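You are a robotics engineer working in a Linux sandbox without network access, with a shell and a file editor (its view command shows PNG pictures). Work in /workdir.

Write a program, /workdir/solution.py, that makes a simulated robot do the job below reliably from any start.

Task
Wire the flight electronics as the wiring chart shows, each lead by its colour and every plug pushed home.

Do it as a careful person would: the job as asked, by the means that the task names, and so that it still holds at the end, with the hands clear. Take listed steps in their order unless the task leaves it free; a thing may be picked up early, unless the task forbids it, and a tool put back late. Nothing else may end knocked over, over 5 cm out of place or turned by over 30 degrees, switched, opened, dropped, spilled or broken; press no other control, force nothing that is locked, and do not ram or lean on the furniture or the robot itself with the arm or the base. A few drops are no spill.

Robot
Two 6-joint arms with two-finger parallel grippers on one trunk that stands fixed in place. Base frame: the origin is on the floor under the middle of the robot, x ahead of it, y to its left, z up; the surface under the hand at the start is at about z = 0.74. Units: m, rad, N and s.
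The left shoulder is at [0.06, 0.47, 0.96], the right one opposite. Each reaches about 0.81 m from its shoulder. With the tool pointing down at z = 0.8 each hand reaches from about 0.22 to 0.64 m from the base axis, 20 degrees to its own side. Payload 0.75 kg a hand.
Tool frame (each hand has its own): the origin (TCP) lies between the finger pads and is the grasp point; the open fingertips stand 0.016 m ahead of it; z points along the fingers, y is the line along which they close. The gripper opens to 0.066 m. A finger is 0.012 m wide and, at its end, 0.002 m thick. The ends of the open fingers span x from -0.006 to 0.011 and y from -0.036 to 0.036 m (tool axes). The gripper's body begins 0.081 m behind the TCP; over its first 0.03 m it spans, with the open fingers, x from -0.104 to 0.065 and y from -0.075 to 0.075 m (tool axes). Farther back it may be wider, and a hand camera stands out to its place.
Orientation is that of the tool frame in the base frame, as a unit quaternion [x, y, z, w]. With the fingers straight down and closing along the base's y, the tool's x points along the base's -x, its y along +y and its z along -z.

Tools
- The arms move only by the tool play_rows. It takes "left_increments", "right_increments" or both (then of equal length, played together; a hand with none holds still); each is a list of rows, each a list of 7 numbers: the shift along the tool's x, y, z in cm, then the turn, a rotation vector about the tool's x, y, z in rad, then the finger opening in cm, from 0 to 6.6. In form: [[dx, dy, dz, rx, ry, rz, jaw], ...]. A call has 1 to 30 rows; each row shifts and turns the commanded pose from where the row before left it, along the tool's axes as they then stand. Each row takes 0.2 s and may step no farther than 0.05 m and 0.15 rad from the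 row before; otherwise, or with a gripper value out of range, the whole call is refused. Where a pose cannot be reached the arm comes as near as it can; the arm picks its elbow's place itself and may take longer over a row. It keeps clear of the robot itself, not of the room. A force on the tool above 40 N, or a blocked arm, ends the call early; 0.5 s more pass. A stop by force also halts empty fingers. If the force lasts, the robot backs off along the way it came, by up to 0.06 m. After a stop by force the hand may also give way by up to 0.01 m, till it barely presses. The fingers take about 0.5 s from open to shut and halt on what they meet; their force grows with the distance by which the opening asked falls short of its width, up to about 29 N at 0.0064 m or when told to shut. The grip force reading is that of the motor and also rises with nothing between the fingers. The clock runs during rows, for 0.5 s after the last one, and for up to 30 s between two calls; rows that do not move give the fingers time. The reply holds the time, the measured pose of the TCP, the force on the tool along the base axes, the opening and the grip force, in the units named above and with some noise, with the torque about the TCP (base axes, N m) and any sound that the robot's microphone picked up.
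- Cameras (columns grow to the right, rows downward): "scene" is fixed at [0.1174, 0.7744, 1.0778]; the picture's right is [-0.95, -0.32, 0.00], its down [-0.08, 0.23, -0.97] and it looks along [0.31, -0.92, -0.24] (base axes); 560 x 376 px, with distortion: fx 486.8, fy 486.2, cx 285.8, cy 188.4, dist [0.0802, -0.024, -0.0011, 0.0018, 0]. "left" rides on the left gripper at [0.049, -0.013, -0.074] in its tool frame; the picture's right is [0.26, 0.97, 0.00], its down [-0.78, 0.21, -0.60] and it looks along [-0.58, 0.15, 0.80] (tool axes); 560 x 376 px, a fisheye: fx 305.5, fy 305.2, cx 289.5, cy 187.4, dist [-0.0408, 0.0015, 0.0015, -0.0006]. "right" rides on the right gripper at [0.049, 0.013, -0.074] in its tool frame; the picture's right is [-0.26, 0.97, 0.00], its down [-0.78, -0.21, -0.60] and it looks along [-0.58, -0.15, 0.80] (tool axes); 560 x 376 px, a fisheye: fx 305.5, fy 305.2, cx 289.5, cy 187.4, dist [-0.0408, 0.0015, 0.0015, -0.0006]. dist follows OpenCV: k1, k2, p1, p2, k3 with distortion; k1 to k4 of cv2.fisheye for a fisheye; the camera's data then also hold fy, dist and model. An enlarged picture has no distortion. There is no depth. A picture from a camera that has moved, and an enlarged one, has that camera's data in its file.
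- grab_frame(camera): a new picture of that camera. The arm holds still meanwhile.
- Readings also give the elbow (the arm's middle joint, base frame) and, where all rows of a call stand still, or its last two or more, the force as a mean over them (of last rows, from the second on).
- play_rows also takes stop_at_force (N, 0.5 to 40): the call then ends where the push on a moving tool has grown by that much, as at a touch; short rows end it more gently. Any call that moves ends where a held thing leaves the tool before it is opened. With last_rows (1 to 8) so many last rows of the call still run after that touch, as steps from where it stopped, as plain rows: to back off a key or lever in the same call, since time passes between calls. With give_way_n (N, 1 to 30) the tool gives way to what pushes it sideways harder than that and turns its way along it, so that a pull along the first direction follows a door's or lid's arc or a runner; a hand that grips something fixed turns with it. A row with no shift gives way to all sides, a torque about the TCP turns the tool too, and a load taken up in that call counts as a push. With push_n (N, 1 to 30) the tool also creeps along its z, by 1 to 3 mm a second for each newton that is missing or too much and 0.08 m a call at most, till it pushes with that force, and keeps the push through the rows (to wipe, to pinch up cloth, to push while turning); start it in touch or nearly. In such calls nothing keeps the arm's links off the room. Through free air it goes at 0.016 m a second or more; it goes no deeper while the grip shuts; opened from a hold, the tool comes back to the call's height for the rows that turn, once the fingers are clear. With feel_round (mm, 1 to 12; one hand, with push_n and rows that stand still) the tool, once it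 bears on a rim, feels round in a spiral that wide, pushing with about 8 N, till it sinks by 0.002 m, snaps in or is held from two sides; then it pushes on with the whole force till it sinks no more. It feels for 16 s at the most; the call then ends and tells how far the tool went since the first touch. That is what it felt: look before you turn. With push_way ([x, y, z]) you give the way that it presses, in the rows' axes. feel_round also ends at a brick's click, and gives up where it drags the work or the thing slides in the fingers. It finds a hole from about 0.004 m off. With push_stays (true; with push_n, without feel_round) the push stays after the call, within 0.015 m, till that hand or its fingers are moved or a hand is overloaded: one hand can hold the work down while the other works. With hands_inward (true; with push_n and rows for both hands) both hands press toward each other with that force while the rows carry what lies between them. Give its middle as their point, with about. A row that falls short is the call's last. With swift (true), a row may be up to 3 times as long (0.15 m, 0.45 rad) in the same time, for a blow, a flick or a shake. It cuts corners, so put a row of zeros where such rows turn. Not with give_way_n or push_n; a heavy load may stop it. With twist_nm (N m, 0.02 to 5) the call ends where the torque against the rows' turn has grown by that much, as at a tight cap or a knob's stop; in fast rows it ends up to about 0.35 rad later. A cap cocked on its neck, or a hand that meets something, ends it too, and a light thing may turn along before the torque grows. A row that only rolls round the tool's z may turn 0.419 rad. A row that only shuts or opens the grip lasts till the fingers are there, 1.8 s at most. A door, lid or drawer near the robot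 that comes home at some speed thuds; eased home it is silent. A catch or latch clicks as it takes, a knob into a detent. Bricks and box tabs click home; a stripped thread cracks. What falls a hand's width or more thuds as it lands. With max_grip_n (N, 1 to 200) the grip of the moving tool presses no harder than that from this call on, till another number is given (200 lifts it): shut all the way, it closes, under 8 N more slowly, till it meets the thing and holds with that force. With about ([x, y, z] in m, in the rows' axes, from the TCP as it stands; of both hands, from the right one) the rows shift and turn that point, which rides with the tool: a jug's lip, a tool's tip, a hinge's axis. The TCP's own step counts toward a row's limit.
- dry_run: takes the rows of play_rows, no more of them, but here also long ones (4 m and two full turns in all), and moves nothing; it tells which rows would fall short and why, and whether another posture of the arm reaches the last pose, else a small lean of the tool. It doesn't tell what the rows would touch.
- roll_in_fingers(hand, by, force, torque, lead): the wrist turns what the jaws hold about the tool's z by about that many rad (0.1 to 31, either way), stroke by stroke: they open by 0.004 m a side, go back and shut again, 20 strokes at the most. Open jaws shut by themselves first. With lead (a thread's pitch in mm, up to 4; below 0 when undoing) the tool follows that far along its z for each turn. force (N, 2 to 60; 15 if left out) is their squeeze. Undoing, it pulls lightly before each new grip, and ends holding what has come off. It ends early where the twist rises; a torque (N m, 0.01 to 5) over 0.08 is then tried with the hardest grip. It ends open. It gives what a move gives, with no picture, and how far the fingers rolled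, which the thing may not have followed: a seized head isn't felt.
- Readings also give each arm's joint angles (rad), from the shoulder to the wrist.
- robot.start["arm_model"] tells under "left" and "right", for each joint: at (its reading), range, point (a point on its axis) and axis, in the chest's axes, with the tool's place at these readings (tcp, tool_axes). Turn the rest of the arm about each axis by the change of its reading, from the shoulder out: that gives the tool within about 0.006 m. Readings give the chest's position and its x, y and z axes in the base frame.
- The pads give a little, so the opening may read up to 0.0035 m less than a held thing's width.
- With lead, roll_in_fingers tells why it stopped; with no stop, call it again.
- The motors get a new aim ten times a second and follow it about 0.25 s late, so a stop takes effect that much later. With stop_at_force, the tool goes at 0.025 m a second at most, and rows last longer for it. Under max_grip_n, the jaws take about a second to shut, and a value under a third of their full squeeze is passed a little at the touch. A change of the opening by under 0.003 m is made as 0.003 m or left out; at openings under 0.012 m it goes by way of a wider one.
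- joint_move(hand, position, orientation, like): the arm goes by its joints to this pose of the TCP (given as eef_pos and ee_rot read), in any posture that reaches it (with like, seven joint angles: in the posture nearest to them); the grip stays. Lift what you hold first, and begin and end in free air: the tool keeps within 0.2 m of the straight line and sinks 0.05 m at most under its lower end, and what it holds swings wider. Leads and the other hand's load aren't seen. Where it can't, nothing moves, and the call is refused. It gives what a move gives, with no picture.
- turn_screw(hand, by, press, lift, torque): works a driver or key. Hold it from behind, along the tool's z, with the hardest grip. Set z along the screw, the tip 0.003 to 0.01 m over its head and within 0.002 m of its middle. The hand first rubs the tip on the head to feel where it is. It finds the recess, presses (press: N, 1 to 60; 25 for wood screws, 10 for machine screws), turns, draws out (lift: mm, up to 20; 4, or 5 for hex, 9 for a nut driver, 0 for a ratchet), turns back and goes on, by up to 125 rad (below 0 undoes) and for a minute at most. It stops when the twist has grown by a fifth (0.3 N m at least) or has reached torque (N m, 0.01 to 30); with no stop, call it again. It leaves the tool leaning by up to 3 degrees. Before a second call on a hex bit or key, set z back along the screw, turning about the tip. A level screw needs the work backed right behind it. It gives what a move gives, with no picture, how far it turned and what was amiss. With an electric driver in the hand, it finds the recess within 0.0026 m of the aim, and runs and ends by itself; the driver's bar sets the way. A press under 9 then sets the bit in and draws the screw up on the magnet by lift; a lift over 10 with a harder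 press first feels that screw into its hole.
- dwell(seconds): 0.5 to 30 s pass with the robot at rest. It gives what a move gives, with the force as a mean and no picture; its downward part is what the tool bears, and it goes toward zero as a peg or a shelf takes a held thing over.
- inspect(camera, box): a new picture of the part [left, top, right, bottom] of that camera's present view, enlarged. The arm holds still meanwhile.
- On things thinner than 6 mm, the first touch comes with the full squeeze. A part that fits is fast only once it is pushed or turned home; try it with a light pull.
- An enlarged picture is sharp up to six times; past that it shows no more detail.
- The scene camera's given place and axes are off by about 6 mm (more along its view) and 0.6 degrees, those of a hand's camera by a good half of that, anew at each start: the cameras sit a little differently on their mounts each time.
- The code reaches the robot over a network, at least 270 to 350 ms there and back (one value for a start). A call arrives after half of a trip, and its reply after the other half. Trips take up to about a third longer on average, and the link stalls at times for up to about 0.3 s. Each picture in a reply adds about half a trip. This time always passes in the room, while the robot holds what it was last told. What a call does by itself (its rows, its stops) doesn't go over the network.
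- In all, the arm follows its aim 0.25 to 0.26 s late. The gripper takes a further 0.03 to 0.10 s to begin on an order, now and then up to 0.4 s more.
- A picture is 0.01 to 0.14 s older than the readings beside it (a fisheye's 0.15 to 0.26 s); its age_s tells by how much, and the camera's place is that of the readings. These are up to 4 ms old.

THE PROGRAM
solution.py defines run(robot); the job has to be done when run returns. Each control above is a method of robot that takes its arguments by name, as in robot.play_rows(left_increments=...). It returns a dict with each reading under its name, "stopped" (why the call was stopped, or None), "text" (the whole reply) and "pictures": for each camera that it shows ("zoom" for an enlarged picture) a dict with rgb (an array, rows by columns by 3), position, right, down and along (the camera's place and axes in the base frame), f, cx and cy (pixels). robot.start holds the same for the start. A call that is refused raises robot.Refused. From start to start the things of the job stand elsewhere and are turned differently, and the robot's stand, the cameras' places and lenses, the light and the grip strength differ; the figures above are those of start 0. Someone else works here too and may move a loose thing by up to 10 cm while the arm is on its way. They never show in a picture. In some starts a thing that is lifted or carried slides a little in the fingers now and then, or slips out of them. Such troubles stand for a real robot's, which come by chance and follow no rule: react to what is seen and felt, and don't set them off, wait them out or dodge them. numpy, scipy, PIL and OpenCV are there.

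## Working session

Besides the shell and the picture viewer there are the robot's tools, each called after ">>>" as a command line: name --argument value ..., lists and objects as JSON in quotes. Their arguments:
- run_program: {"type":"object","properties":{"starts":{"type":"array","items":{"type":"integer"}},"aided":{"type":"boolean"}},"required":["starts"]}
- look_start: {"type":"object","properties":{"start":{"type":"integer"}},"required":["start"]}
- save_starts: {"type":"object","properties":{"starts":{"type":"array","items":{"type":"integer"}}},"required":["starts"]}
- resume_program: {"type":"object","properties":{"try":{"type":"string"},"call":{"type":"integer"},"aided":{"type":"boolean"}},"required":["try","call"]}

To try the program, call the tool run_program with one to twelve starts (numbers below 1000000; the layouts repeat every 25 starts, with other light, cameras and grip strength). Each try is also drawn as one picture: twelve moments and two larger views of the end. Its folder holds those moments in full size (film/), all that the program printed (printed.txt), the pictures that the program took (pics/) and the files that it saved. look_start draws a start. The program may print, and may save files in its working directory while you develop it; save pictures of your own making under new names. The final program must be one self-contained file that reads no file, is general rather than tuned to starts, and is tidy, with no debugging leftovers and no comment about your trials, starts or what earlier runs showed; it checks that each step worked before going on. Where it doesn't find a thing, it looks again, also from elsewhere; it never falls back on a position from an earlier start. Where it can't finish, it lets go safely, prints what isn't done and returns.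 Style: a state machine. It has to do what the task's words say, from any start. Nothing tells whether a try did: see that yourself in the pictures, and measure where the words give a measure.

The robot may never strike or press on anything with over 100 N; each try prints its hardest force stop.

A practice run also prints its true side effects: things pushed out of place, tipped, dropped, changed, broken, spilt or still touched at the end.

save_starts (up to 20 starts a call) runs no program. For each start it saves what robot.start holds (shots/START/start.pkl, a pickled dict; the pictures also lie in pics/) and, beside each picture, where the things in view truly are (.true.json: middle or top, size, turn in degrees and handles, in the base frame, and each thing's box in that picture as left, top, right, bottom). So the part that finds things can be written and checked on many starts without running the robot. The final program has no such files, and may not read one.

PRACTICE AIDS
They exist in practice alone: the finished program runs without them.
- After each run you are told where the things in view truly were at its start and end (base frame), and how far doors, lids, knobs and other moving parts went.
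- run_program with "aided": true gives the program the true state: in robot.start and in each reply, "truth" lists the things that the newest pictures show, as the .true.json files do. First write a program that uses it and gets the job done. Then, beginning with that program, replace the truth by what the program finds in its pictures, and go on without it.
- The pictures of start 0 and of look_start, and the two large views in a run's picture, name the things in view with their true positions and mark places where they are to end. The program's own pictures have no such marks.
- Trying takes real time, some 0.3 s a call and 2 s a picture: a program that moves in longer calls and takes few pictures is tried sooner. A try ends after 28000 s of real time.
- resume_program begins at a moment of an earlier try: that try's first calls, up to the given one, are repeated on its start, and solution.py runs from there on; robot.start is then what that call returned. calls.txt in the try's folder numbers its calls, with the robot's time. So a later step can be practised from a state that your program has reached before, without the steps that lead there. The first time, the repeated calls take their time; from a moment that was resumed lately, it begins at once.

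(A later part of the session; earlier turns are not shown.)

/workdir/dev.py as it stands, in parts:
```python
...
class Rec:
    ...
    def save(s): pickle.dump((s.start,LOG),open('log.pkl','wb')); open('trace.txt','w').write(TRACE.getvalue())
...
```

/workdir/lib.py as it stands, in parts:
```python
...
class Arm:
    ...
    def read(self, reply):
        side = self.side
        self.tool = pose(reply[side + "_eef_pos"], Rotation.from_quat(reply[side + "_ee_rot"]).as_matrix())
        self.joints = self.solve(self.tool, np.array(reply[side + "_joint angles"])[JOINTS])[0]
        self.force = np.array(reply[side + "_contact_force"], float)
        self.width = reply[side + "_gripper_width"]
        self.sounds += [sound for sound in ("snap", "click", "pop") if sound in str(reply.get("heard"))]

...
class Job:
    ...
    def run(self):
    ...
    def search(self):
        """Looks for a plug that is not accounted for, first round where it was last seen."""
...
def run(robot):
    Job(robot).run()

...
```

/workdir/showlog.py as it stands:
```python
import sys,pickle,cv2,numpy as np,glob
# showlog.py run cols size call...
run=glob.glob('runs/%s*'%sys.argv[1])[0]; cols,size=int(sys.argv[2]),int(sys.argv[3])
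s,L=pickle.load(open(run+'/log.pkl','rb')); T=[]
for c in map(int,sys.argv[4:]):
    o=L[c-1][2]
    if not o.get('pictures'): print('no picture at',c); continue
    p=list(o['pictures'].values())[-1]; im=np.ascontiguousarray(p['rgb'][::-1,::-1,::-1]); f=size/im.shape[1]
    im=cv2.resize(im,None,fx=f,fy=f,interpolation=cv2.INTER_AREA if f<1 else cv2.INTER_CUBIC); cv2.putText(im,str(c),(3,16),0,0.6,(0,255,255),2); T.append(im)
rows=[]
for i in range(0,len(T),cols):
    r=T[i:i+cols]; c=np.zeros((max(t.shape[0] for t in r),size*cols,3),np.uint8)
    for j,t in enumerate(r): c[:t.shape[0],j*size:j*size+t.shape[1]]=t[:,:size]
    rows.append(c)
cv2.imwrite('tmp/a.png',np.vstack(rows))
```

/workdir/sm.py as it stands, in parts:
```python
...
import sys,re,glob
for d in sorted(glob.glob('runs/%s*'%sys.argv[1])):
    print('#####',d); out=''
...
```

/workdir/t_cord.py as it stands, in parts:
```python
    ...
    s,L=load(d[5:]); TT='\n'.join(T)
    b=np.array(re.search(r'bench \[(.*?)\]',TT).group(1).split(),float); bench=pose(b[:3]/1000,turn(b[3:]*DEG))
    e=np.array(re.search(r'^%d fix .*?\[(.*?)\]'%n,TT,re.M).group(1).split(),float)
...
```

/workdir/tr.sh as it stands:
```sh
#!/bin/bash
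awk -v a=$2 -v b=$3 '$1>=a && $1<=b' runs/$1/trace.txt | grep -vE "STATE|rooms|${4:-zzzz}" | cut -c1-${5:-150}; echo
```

```bash
cd /workdir && python3 sm.py 026_start19 | cut -c1-150 | tr '\n' ';'; echo; ./tr.sh 026_start19 376 520 'fix|order|lying|push|TEXT|descended' 130 | grep -v "^$" | awk 'NR<60'
```

```text
##### runs/026_start19; sea1;19 green FC RANGE: |G21 r35/18 s19.9 w9.6 p P17:11.0 <snap> P19:13.3 gap(0.4,9.5);47 yellow VR LINK: |G49 r15/18 s16.9 w15.8 p P23:8.0 <snap> P25:11.5 gap(0.2,9.9) sea1;80 white SC VIDEO: |G82 r15/18 s15.8 w17.8 p P17:4.1 <snap> P19:7.5 gap(0.1,9.8);108 red FC POWER: |G110 r20/18 s19.4 w10.6 p P15:4.7 <snap> P17:9.2 gap(0.6,9.7) sea1;137 yellow FC LINK: |G139 r15/18 s16.9 w15.8 p P19:7.9 <snap> P21:11.6 gap(-0.1,9.7);166 red PM 5 V: |G168 r15/18 s19.4 w10.6 p P19:5.7 <snap> P21:9.2 gap(0.2,7.8) sea1;197 white VR VIDEO: |G199 r15/50 s3.5Rc w1.7;208 orange PM 12 V: |G210 r15/18 s19.4 w10.6 p P17:4.3 <snap> P19:8.5 gap(-1.0,9.7);236 orange VR POWER: |G238 r15/18 s4.9 w10.6 p P15:4.7 <snap> P17:8.4 gap(-0.0,9.7);263 white VR VIDEO: |G265 r15/21 s4.8 |G267 r5/37 s-3.0Rc w5.6;277 white VR VIDEO: |G279 r15/18 s15.8 w18.2 p P19:4.0 <snap> P21:6.8 gap(-0.2,9.7);306 blue PU DATA: |G309 l20/18 s16.9 w15.8 p P19:3.3 <snap> P21:6.4 gap(0.7,9.9);336 green RF DATA: |G338 l15/18 s19.9 w9.6 p P21:9.5 <snap> P23:11.6 gap(-0.5,9.8);366 blue FC GPS: |G368 l15/18 s16.9R w15.8;377 blue FC GPS: |G379 l5/37 s4.0RT w5.9;389 blue FC GPS: |G391 l15/37 s3.5RT w5.9;404 blue FC GPS: |G406 l15/18 s5.9R w8.9;415 blue FC GPS: |G417 l15/18 s16.9R w18.2;426 blue FC GPS: |G428 r5/18 s16.9R w8.9;437 blue FC GPS: |G439 r5/18 s16.9R w8.9;447 blue FC GPS: |G449 r5/18 s16.9R w17.8;458 blue FC GPS: |G460 r5/18 s20.4R w16.5;468 blue FC GPS: |G470 r5/18 s20.4R w8.9;479 blue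 FC GPS: |G481 l25/37 s22.0RT w5.9;491 blue FC GPS: |G493 r5/18 s20.4R w8.9;503 blue FC GPS: |G505 l25/37 s22.0RT w6.3 rev2 gap(FCG -0.0,0.0) gap(-0.0,0.0) rev10 finish;
377 ===== blue FLIGHT COMPUTER GPS 
379 found [-196.0 118.9 7.8 20.4 -22.1 -98.6] edge 0.97
379 grasp left pitch 5 station 37 opening 13.3 aside 0.1 spare 4.0 relay roll -25 
381 hover [-205.1 114.5 13.4 23.0 -19.5 -98.7] edge 0.99
383 close [-204.2 114.9 14.3 22.0 -17.0 -99.5] 0.82
386 gripped [0.2 -0.3 0.9 -0.3 0.3 0.3] width 5.9
389 ===== blue FLIGHT COMPUTER GPS 
391 found [-188.2 120.6 5.4 23.9 -4.7 -88.8] edge 0.88
391 grasp left pitch 15 station 37 opening 13.0 aside 0.3 spare 3.5 relay roll 25 
393 hover [-191.3 111.6 7.9 8.7 -13.0 -96.6] edge 0.65
395 close [-193.1 116.8 11.5 35.2 -17.8 -91.6] 0.76
397 close [-192.8 112.6 11.4 6.2 -21.8 -97.9] 0.66
399 close [-192.2 111.5 9.8 25.5 -25.6 -93.5] 0.59
401 gripped [1.9 0.8 0.4 -4.0 0.9 -1.1] width 5.9
404 ===== blue FLIGHT COMPUTER GPS 
406 found [-187.4 126.2 7.4 18.8 -18.0 -95.7] edge 0.91
406 spot [-140.0 48.2] 0.21
406 grasp left pitch 15 station 18 opening 21.1 aside 1.5 spare 5.9 relay roll 0 
408 hover [-193.7 119.7 11.0 22.1 -17.7 -95.6] edge 0.96
410 close [-193.3 119.3 11.3 21.6 -18.6 -95.4] 0.98
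412 gripped [0.8 -0.3 0.5 -0.2 -0.2 0.3] width 8.9
415 ===== blue FLIGHT COMPUTER GPS 
417 found [-159.0 40.9 6.2 -34.1 24.7 -74.6]  1.00
417 spot [-155.0 34.9] 0.09
417 grasp left pitch 15 station 18 opening 31.3 aside 0.0 spare 16.9 relay roll 0 
419 hover [-163.9 37.1 9.5 -32.6 26.1 -74.0]  0.97
421 close [-163.6 37.5 10.3 -32.8 26.1 -74.1] 0.97
423 gripped [0.3 -0.2 0.8 -0.2 0.1 0.4] width 18.2
426 ===== blue FLIGHT COMPUTER GPS 
428 found [-159.3 29.4 4.3 -34.9 24.3 -68.9]  1.00
428 spot [-155.0 23.4] 0.08
428 grasp right pitch 5 station 18 opening 31.3 aside 0.0 spare 16.9 relay roll 0 
431 hover [-163.5 25.2 4.4 -34.8 24.6 -68.9]  0.97
433 close [-163.1 25.1 5.3 -35.3 24.5 -68.9] 0.98
435 gripped [-0.7 -0.9 -3.0 -1.1 0.0 -0.4] width 8.9
437 ===== blue FLIGHT COMPUTER GPS 
439 found [-166.1 27.5 1.6 -38.1 28.7 -70.1]  1.00
439 spot [-155.0 21.5] 0.08
439 grasp right pitch 5 station 18 opening 31.3 aside 0.0 spare 16.9 relay roll 0 
441 hover [-170.6 24.8 4.1 -36.9 27.7 -70.4]  0.98
443 close [-170.1 24.8 5.7 -37.9 27.5 -70.3] 0.97
445 gripped [-0.5 0.3 -3.2 0.0 -0.0 -0.4] width 8.9
447 ===== blue FLIGHT COMPUTER GPS 
449 found [-174.0 25.7 2.9 4.2 -8.2 -78.1]  0.75
449 spot [-170.0 25.7] 0.09
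449 grasp right pitch 5 station 18 opening 31.3 aside 0.0 spare 16.9 relay roll 0 
451 hover [-178.5 23.0 3.9 -37.7 30.3 -73.2]  0.97
453 close [-177.6 23.5 5.9 4.1 -2.9 -77.2] 0.70
455 gripped [0.9 -0.3 -1.0 -0.1 0.1 -0.3] width 17.8
458 ===== blue FLIGHT COMPUTER GPS 
460 found [-173.2 11.8 6.8 8.0 -23.6 -81.3] edge 0.90
460 spot [-170.0 17.8] 0.09
460 grasp right pitch 5 station 18 opening 24.2 aside 0.0 spare 20.4 relay roll 0 
462 hover [-176.0 9.4 4.9 36.1 -28.4 -73.8] edge 0.96
464 close [-174.9 10.0 5.8 35.1 -29.0 -72.9] 0.97
466 gripped [0.4 -1.0 -0.1 -0.3 -0.1 -0.8] width 16.5
468 ===== blue FLIGHT COMPUTER GPS 
470 found [-174.7 12.7 6.9 3.8 -18.3 -81.4] edge 0.91
470 spot [-170.0 18.7] 0.09
```

```bash
cd /workdir && python3 showlog.py 026_start19 3 500 308 338 368 379 417 439; grep -E "^(17|19|308|306|366|368) (order|lying)" runs/026_start19/trace.txt | cut -c1-220
```

```text
no picture at 308
19 lying {'green': [(-101, 111, -10), (-112, 55, -10)], 'blue': [(-58, 284, 0), (-62, 228, 0)], 'red': [(-72, -112, 30), (-48, -164, 20)], 'yellow': [(-129, -2, 20), (-108, -56, 20)], 'orange': [(-168, -284, 10), (-156, 
19 order g1>1:0.0 y1>1:0.0 w1>1:0.0 r0>0:0.0 y0>0:0.0 r1>1:0.0 o0>0:0.0 o1>1:0.0 b1>0:0.0 g0>0:0.0 w0>0:0.0 b0>1:0.0
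306 order b1>0:0.0 g0>0:0.0 b0>1:0.0
366 order b0>1:0.0
368 lying {'blue': [(-59, 286, 0)]}
```

View /workdir/tmp/a.png

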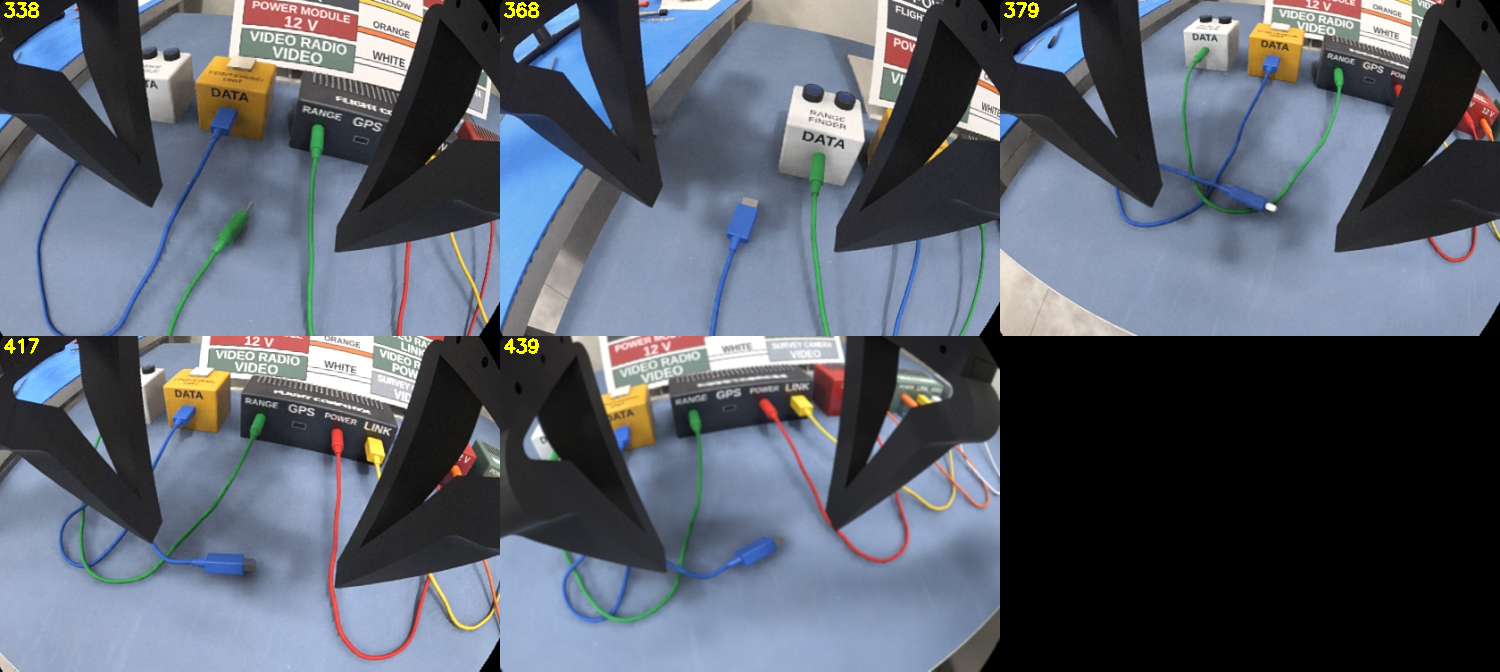

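```bash
cd /workdir && for s in 10 11 22 1; do python3 sm.py 026_start$s'$' >/dev/null; done; sed -i "s#glob.glob('runs/%s\*'%sys.argv\[1\])#glob.glob('runs/%s'%sys.argv[1]) or glob.glob('runs/%s*'%sys.argv[1])#" sm.py; python3 sm.py 026_start10 | cut -c1-170
```

```text
##### runs/026_start10
 sea2
21 blue PU DATA (aside): |G23 l15/18 s16.9R w15.9
32 green RF DATA: |G34 l15/18 s19.9 w9.5 p P27:10.5 gap(1.0,9.7)
64 green RF DATA (retake): gap(1.0,9.8) w9.7 P7:10.9 <snap> P9:11.2 gap(0.3,9.6)
77 green FC RANGE: |G79 l20/18 s14.4 w9.5 p- p P19:9.3 <snap> P21:13.3 gap(0.2,9.7)
113 red PM 5 V: |G116 r15/18 s19.4 w10.8 p P15:4.7 <snap> P17:8.8 gap(-0.7,9.6) sea1
143 orange VR POWER (aside): |G145 r5/18 s19.4R w10.5
155 white SC VIDEO: |G157 r15/18 s15.8 w17.8 p P19:4.5 <snap> P21:8.3 gap(-0.5,9.6)
184 orange PM 12 V: |G186 r5/18 s-5.0Rc w10.8
195 orange PM 12 V: |G197 r5/18 s-5.0Rc w10.5
206 orange PM 12 V: |G208 r15/18 s-5.0Rc w10.8
217 orange PM 12 V: |G219 r5/50 s3.0Rc w1.6
229 orange PM 12 V: |G231 r15/18 s-5.0Rc w10.5
240 orange PM 12 V: |G242 r15/18 s-5.0c w10.8 <pop> p- p- p P21:5.5 <F40> gap(4.9,7.5) rev1 gap(PM1V 5.0,7.8) gap(4.6,7.5) rev4 gap(SCV -0.0,0.0) gap(-0.0,0.0)
300 orange PM 12 V (retake): gap(4.7,7.4) w10.8 P31:8.4 gap(1.9,7.1)
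324 orange PM 12 V (retake): gap(1.7,7.5) w10.8 <snap> P7:7.3 gap(-0.5,7.3) sea1
338 white SC VIDEO: |G340 r15/18 s15.8 w17.8 p P17:4.3 <snap> P19:8.4 gap(-0.5,9.6)
367 white VR VIDEO: |G369 r15/18 s5.3 |G371 r15/12 s6.3Rc w17.8
380 white VR VIDEO: |G382 r15/62 s6.0Rc w1.6
391 white VR VIDEO: |G393 r25/18 s-1.7Rc w18.4
402 white VR VIDEO: |G404 r15/21 s2.3c |G406 r-10/62 s2.0Rc w1.9
417 orange VR POWER: |G419 r15/18 s19.4 w10.5 p P17:4.5 <snap> P19:8.3 gap(-0.4,9.6)
445 white VR VIDEO:
447 white VR VIDEO:
449 white VR VIDEO:
451 white VR VIDEO:
453 white VR VIDEO:
455 white VR VIDEO:
457 white VR VIDEO:
459 white VR VIDEO:
461 red FC POWER (aside): |G463 r15/18 s18.9R w10.8
472 yellow VR LINK: |G474 r15/18 s16.9 w15.9 p P17:1.6- p P23:10.1 <snap> P25:12.0 gap(-0.4,9.7)
516 yellow FC LINK: |G518 r15/18 s16.9 w15.9 p P23:10.3 <snap> P25:12.3 gap(-0.5,9.8)
547 red FC POWER: |G549 r20/15 s0.9c w10.5 p P17:4.7 <snap> P19:8.2 gap(-0.1,9.6)
575 blue FC GPS: |G578 l25/18 s16.9 w15.9 p P17:5.3 <snap> P19:9.1 gap(-0.3,9.7)
604 blue PU DATA: |G606 l15/18 s16.9 w15.9 p P19:3.7 <snap> P21:7.7 gap(0.1,9.4) rev10 gap(VRV -0.0,0.0) gap(-0.0,0.0) rev2 finish
```

```bash
cd /workdir && python3 showlog.py 026_start10 4 400 145 157 186 197 208 219 231 242 340 369 382 393 404 419 447 459
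```

```text
(no output)
```

View /workdir/tmp/a.png

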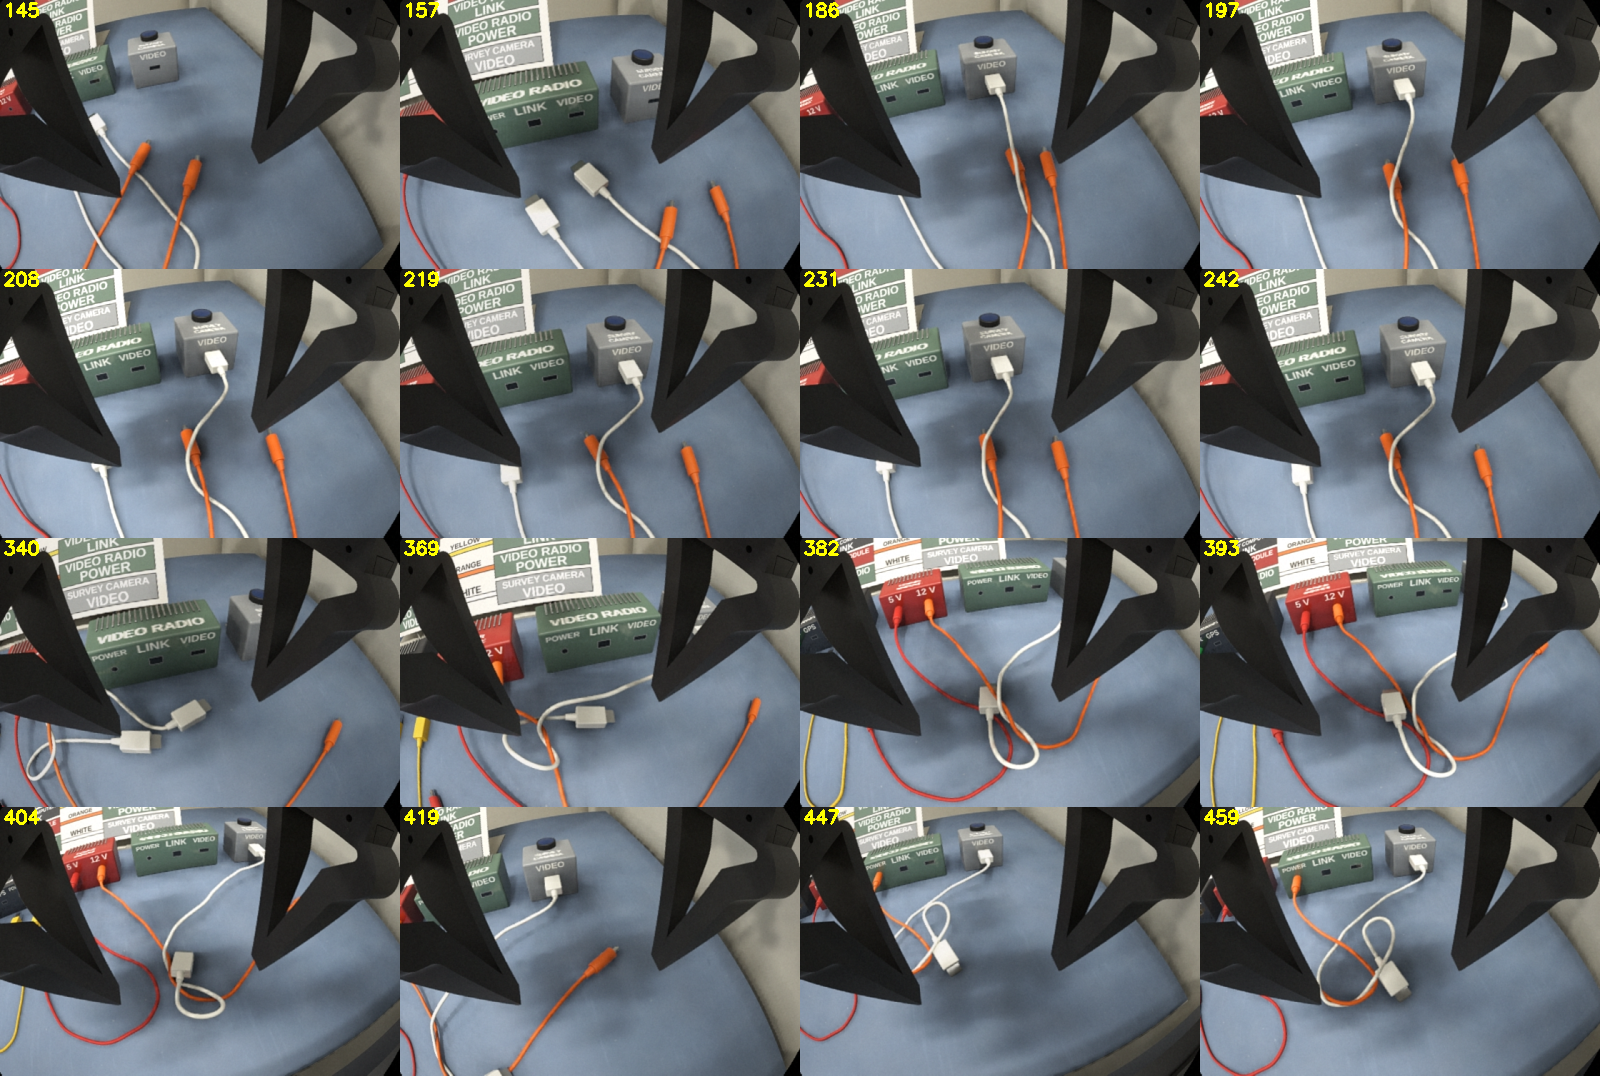

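```bash
cd /workdir && python3 sm.py 026_start11 | cut -c1-170 | grep -E "white|orange|yellow|red"; python3 sm.py 026_start22 | cut -c1-170 | grep -E "white|orange|yellow|red"
```

```text
95 yellow VR LINK (aside): |G98 r15/18 s16.9R w15.9
107 yellow FC LINK: |G109 r30/18 s16.9 |G111 r25/37 s20.5R w10.7 sea1
122 white VR VIDEO: |G124 r15/18 s15.8 w17.8 p P15:5.2 <snap> P17:7.9 gap(-0.3,9.5)
150 yellow FC LINK: |G152 r20/18 s16.9 w15.9 p P17:7.1 <snap> P19:10.2 gap(0.9,9.8) sea1
180 red FC POWER: |G182 r30/18 s19.4 w10.7 p P19:4.8 <snap> P21:8.7 gap(0.9,9.6)
209 red PM 5 V: |G211 r15/18 s17.9 w10.7 p P19:4.2 <snap> P21:8.1 gap(-0.5,7.8)
238 orange PM 12 V: |G240 r15/18 s4.4 w10.7 p P19:7.1 <snap> P21:9.0 gap(-0.6,8.8)
267 orange VR POWER: |G269 r15/18 s19.4 w10.7 p P17:5.8 <snap> P19:9.1 gap(-0.1,9.6) sea1
297 white SC VIDEO: |G299 r15/37 s6.0RT w5.2
310 white SC VIDEO: |G312 r15/37 s22.0RT |G314 r15/18 s6.8Rc w10.0
323 white SC VIDEO: |G325 r15/18 s16.7R w9.6
334 white SC VIDEO: |G336 r15/37 s-2.5RT |G338 r15/37 s-7.5RTc w6.3
347 white SC VIDEO: |G349 r15/37 s3.0RT w5.9
358 white SC VIDEO: |G360 r15/18 s20.2R w10.0
371 white SC VIDEO: |G373 r15/37 s22.0RT w5.9
382 white SC VIDEO: |G384 r15/37 s22.0RT |G386 r15/37 s-5.0RTc |G388 r5/50 s23.5Rc w1.5
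397 white SC VIDEO: |G399 r15/18 s20.2R w9.6
410 white SC VIDEO: |G412 r15/37 s22.0RT |G414 r15/37 s-4.5RTc w5.9
423 white SC VIDEO: |G425 r15/37 s22.0RT w5.2
434 white SC VIDEO: |G436 r15/18 s20.2R w10.0
445 white SC VIDEO: |G447 r15/37 s22.0RT w5.9
456 yellow VR LINK: |G458 r15/18 s16.9 w15.9 p P17:0.9- p P17:7.0 <snap> P19:10.7 gap(0.4,9.8)
140 white VR VIDEO: |G143 r15/18 s15.8 w17.9 p P19:4.0 <snap> P21:7.8 gap(-0.4,9.4) sea2
174 yellow VR LINK: |G176 r15/18 s16.9 w16.0 p P21:9.8 <snap> P23:11.6 gap(-0.4,9.9) sea1
206 yellow FC LINK: |G208 r20/18 s16.9 w16.0 p P13:7.4 <snap> P15:10.0 gap(0.1,9.8) sea2
236 red FC POWER: |G238 r30/18 s19.4 w10.6 p P15:4.2 <snap> P17:8.3 gap(-0.3,9.7) sea1
265 red PM 5 V: |G267 r15/18 s19.4 w10.9 p P17:5.0 <snap> P19:8.9 gap(-0.6,9.1) sea1
296 orange PM 12 V: |G298 r15/18 s19.4 w10.9 p P21:7.4 <snap> P23:9.3 gap(-0.8,9.5)
326 white SC VIDEO: |G328 r15/18 s15.8 |G330 r15/15 s15.8 w17.9 <pop> p P13:4.5 <snap> P15:8.4 gap(-0.4,9.7) rev2 gap(VRV -0.0,0.0) gap(-0.0,0.0) rev9 sea1
382 white VR VIDEO:
384 white VR VIDEO:
386 white VR VIDEO:
388 white VR VIDEO:
390 white VR VIDEO:
392 white VR VIDEO:
394 white VR VIDEO:
396 white VR VIDEO:
398 white VR VIDEO:
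400 white VR VIDEO:
402 white VR VIDEO:
404 white VR VIDEO:
406 orange VR POWER: |G408 r15/18 s19.4 w10.6 p P23:7.2 <snap> P25:9.6 gap(0.6,9.8) rev3 gap(VRV -0.0,0.0) gap(-0.0,0.0) rev9 finish
```

```bash
cd /workdir && python3 showlog.py 026_start11 4 400 124 240 269 299 312 325 360 447 && cp tmp/a.png tmp/b.png && python3 showlog.py 026_start22 4 400 143 298 328 330 384 408 && python3 -c "
from PIL import Image
a,b=Image.open('tmp/b.png'),Image.open('tmp/a.png'); c=Image.new('RGB',(1600,a.height+b.height)); c.paste(a,(0,0)); c.paste(b,(0,a.height)); c.save('tmp/a.png')"
```

```text
(no output)
```

View /workdir/tmp/a.png

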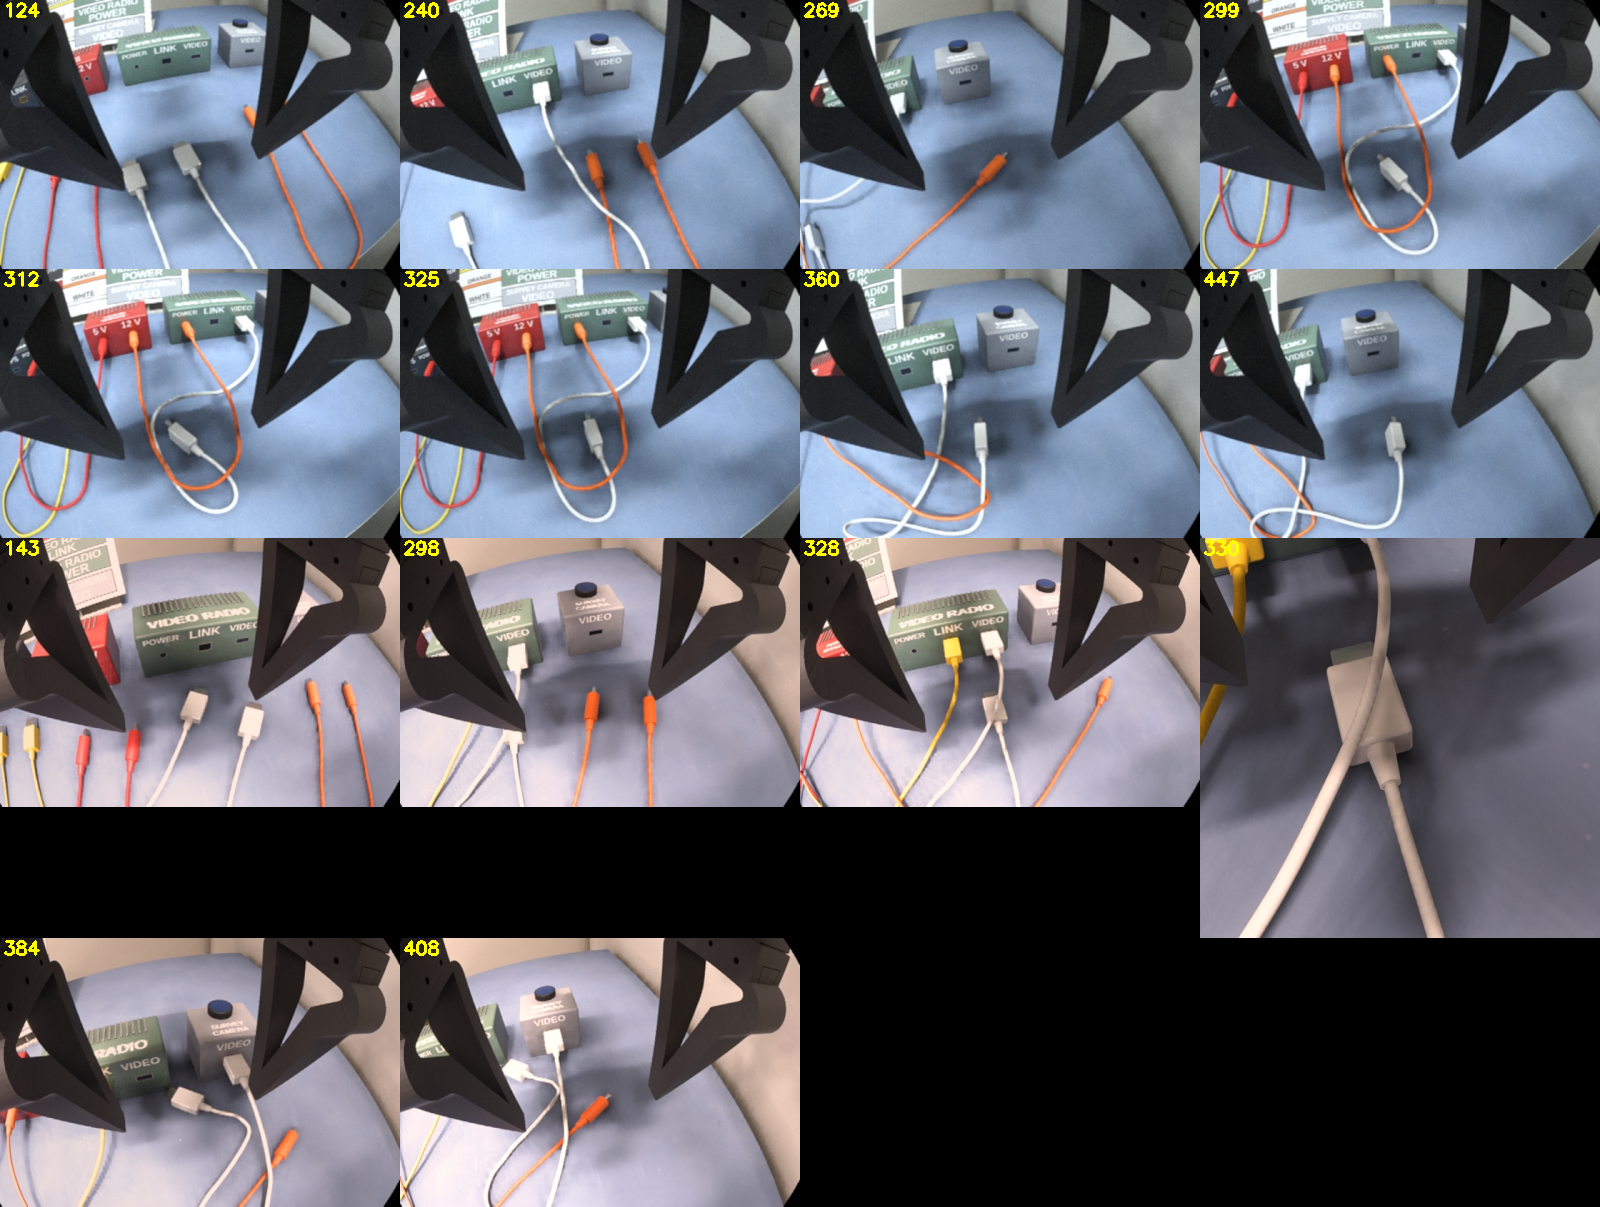

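```bash
cd /workdir
python3 - <<'EOF'
import glob,re,subprocess,pickle
lay={}
for d in sorted(glob.glob('runs/02[02356]_*')):
    n=int(d.split('start')[1]); T=open(d+'/trace.txt').read()
    m=re.search(r'bench \[(.*?)\]',T)
    b=[round(float(v)) for v in m[1].split()[:2]]
    ly=[eval(l[l.index('{'):]) for l in T.split('\n') if ' lying ' in l]
    first=next((x for x in ly if sum(map(len,x.values()))==12),None)
    lay[n]=(b,first or lay.get(n,(0,None))[1])
    if b[1]<-40 and d[5:8]!='020':
        o=subprocess.run(['python3','sm.py',d[5:]],capture_output=True,text=True).stdout
        print(d[5:],b,[re.sub(r' w[\d.]+.*','',l.split(' ',2)[2]) for l in o.split('\n') if ' blue ' in l][:5])
pickle.dump(lay,open('tmp/layouts.pkl','wb'))
print({n:v[0] for n,v in sorted(lay.items())}); print([n for n,v in lay.items() if not v[1]])
EOF
```

```text
023_start15 [555, -66] ['FC GPS (aside): |G244 l15/18 s16.9R', 'PU DATA: |G255 l20/18 s16.9', 'FC GPS: |G376 r30/18 s16.9']
025_start19 [558, -66] ['PU DATA: |G50 l20/18 s16.9', 'FC GPS: |G107 l15/18 s16.9R', 'FC GPS: |G118 l15/18 s11.9Rc', 'FC GPS: |G129 l25/18 s16.9R', 'FC GPS: |G140 l25/18 s16.9R']
026_start19 [558, -66] ['PU DATA: |G309 l20/18 s16.9', 'FC GPS: |G368 l15/18 s16.9R', 'FC GPS: |G379 l5/37 s4.0RT', 'FC GPS: |G391 l15/37 s3.5RT', 'FC GPS: |G406 l15/18 s5.9R']
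{0: [510, -15], 1: [564, -14], 2: [563, -12], 3: [554, -9], 4: [563, -12], 5: [506, -14], 6: [557, -16], 7: [562, -10], 8: [557, -11], 9: [560, -8], 10: [511, -14], 11: [561, -11], 12: [561, -10], 13: [561, -17], 14: [556, -13], 15: [555, -66], 16: [558, -11], 17: [559, -13], 18: [553, -12], 19: [558, -66], 20: [560, -13], 21: [563, -14], 22: [555, -7], 23: [560, -15], 24: [556, -18]}
[]
```

```bash
cd /workdir && ls && wc -l src/*.py
```

```text
bake.py
bias.py
bird.py
boot.pkl
boot.py
build.sh
calib.pkl
calib.py
crop.py
dev.py
ed.py
ex1.py
ex2.py
ex3.py
ex4.py
ex5.py
ex6.py
exlib.py
fake.py
geo.py
glyphs.py
gs.py
jl.py
kin.py
lib.py
loc67.pkl
mg.py
mkjob.py
mkwords.py
mont.py
mont2.py
pics
pk.py
plot.py
pr.sh
ps.py
rd.py
rough.py
runs
shots
showlog.py
sm.py
solution.py
src
src_019
src_020
src_023
src_025
start0
stiff.py
stiff2.py
sysid.py
t_aim.py
t_ask.py
t_col.py
t_coll.py
t_cord.py
t_cov.py
t_cross.py
t_desc.py
t_err.py
t_err2.py
t_err3.py
t_err4.py
t_fing.py
t_fix.py
t_gap.py
t_gs.py
t_h19.py
t_hover.py
t_hv.py
t_ik.py
t_loc.py
t_plan.py
t_reach.py
t_room.py
t_row.py
t_smoke.py
t_spot.py
t_sv.py
t_tip.py
t_tipplan.py
t_tone.py
t_white.py
tl.py
tmp
tr.sh
viz.py
words.pkl
   173 src/a_geom.py
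    67 src/b_words.py
   194 src/c_bench.py
   265 src/d_plug.py
   132 src/e_arm.py
   191 src/f_hand.py
   194 src/g_plan.py
   200 src/h_order.py
   665 src/j_job.py
  2081 total
```

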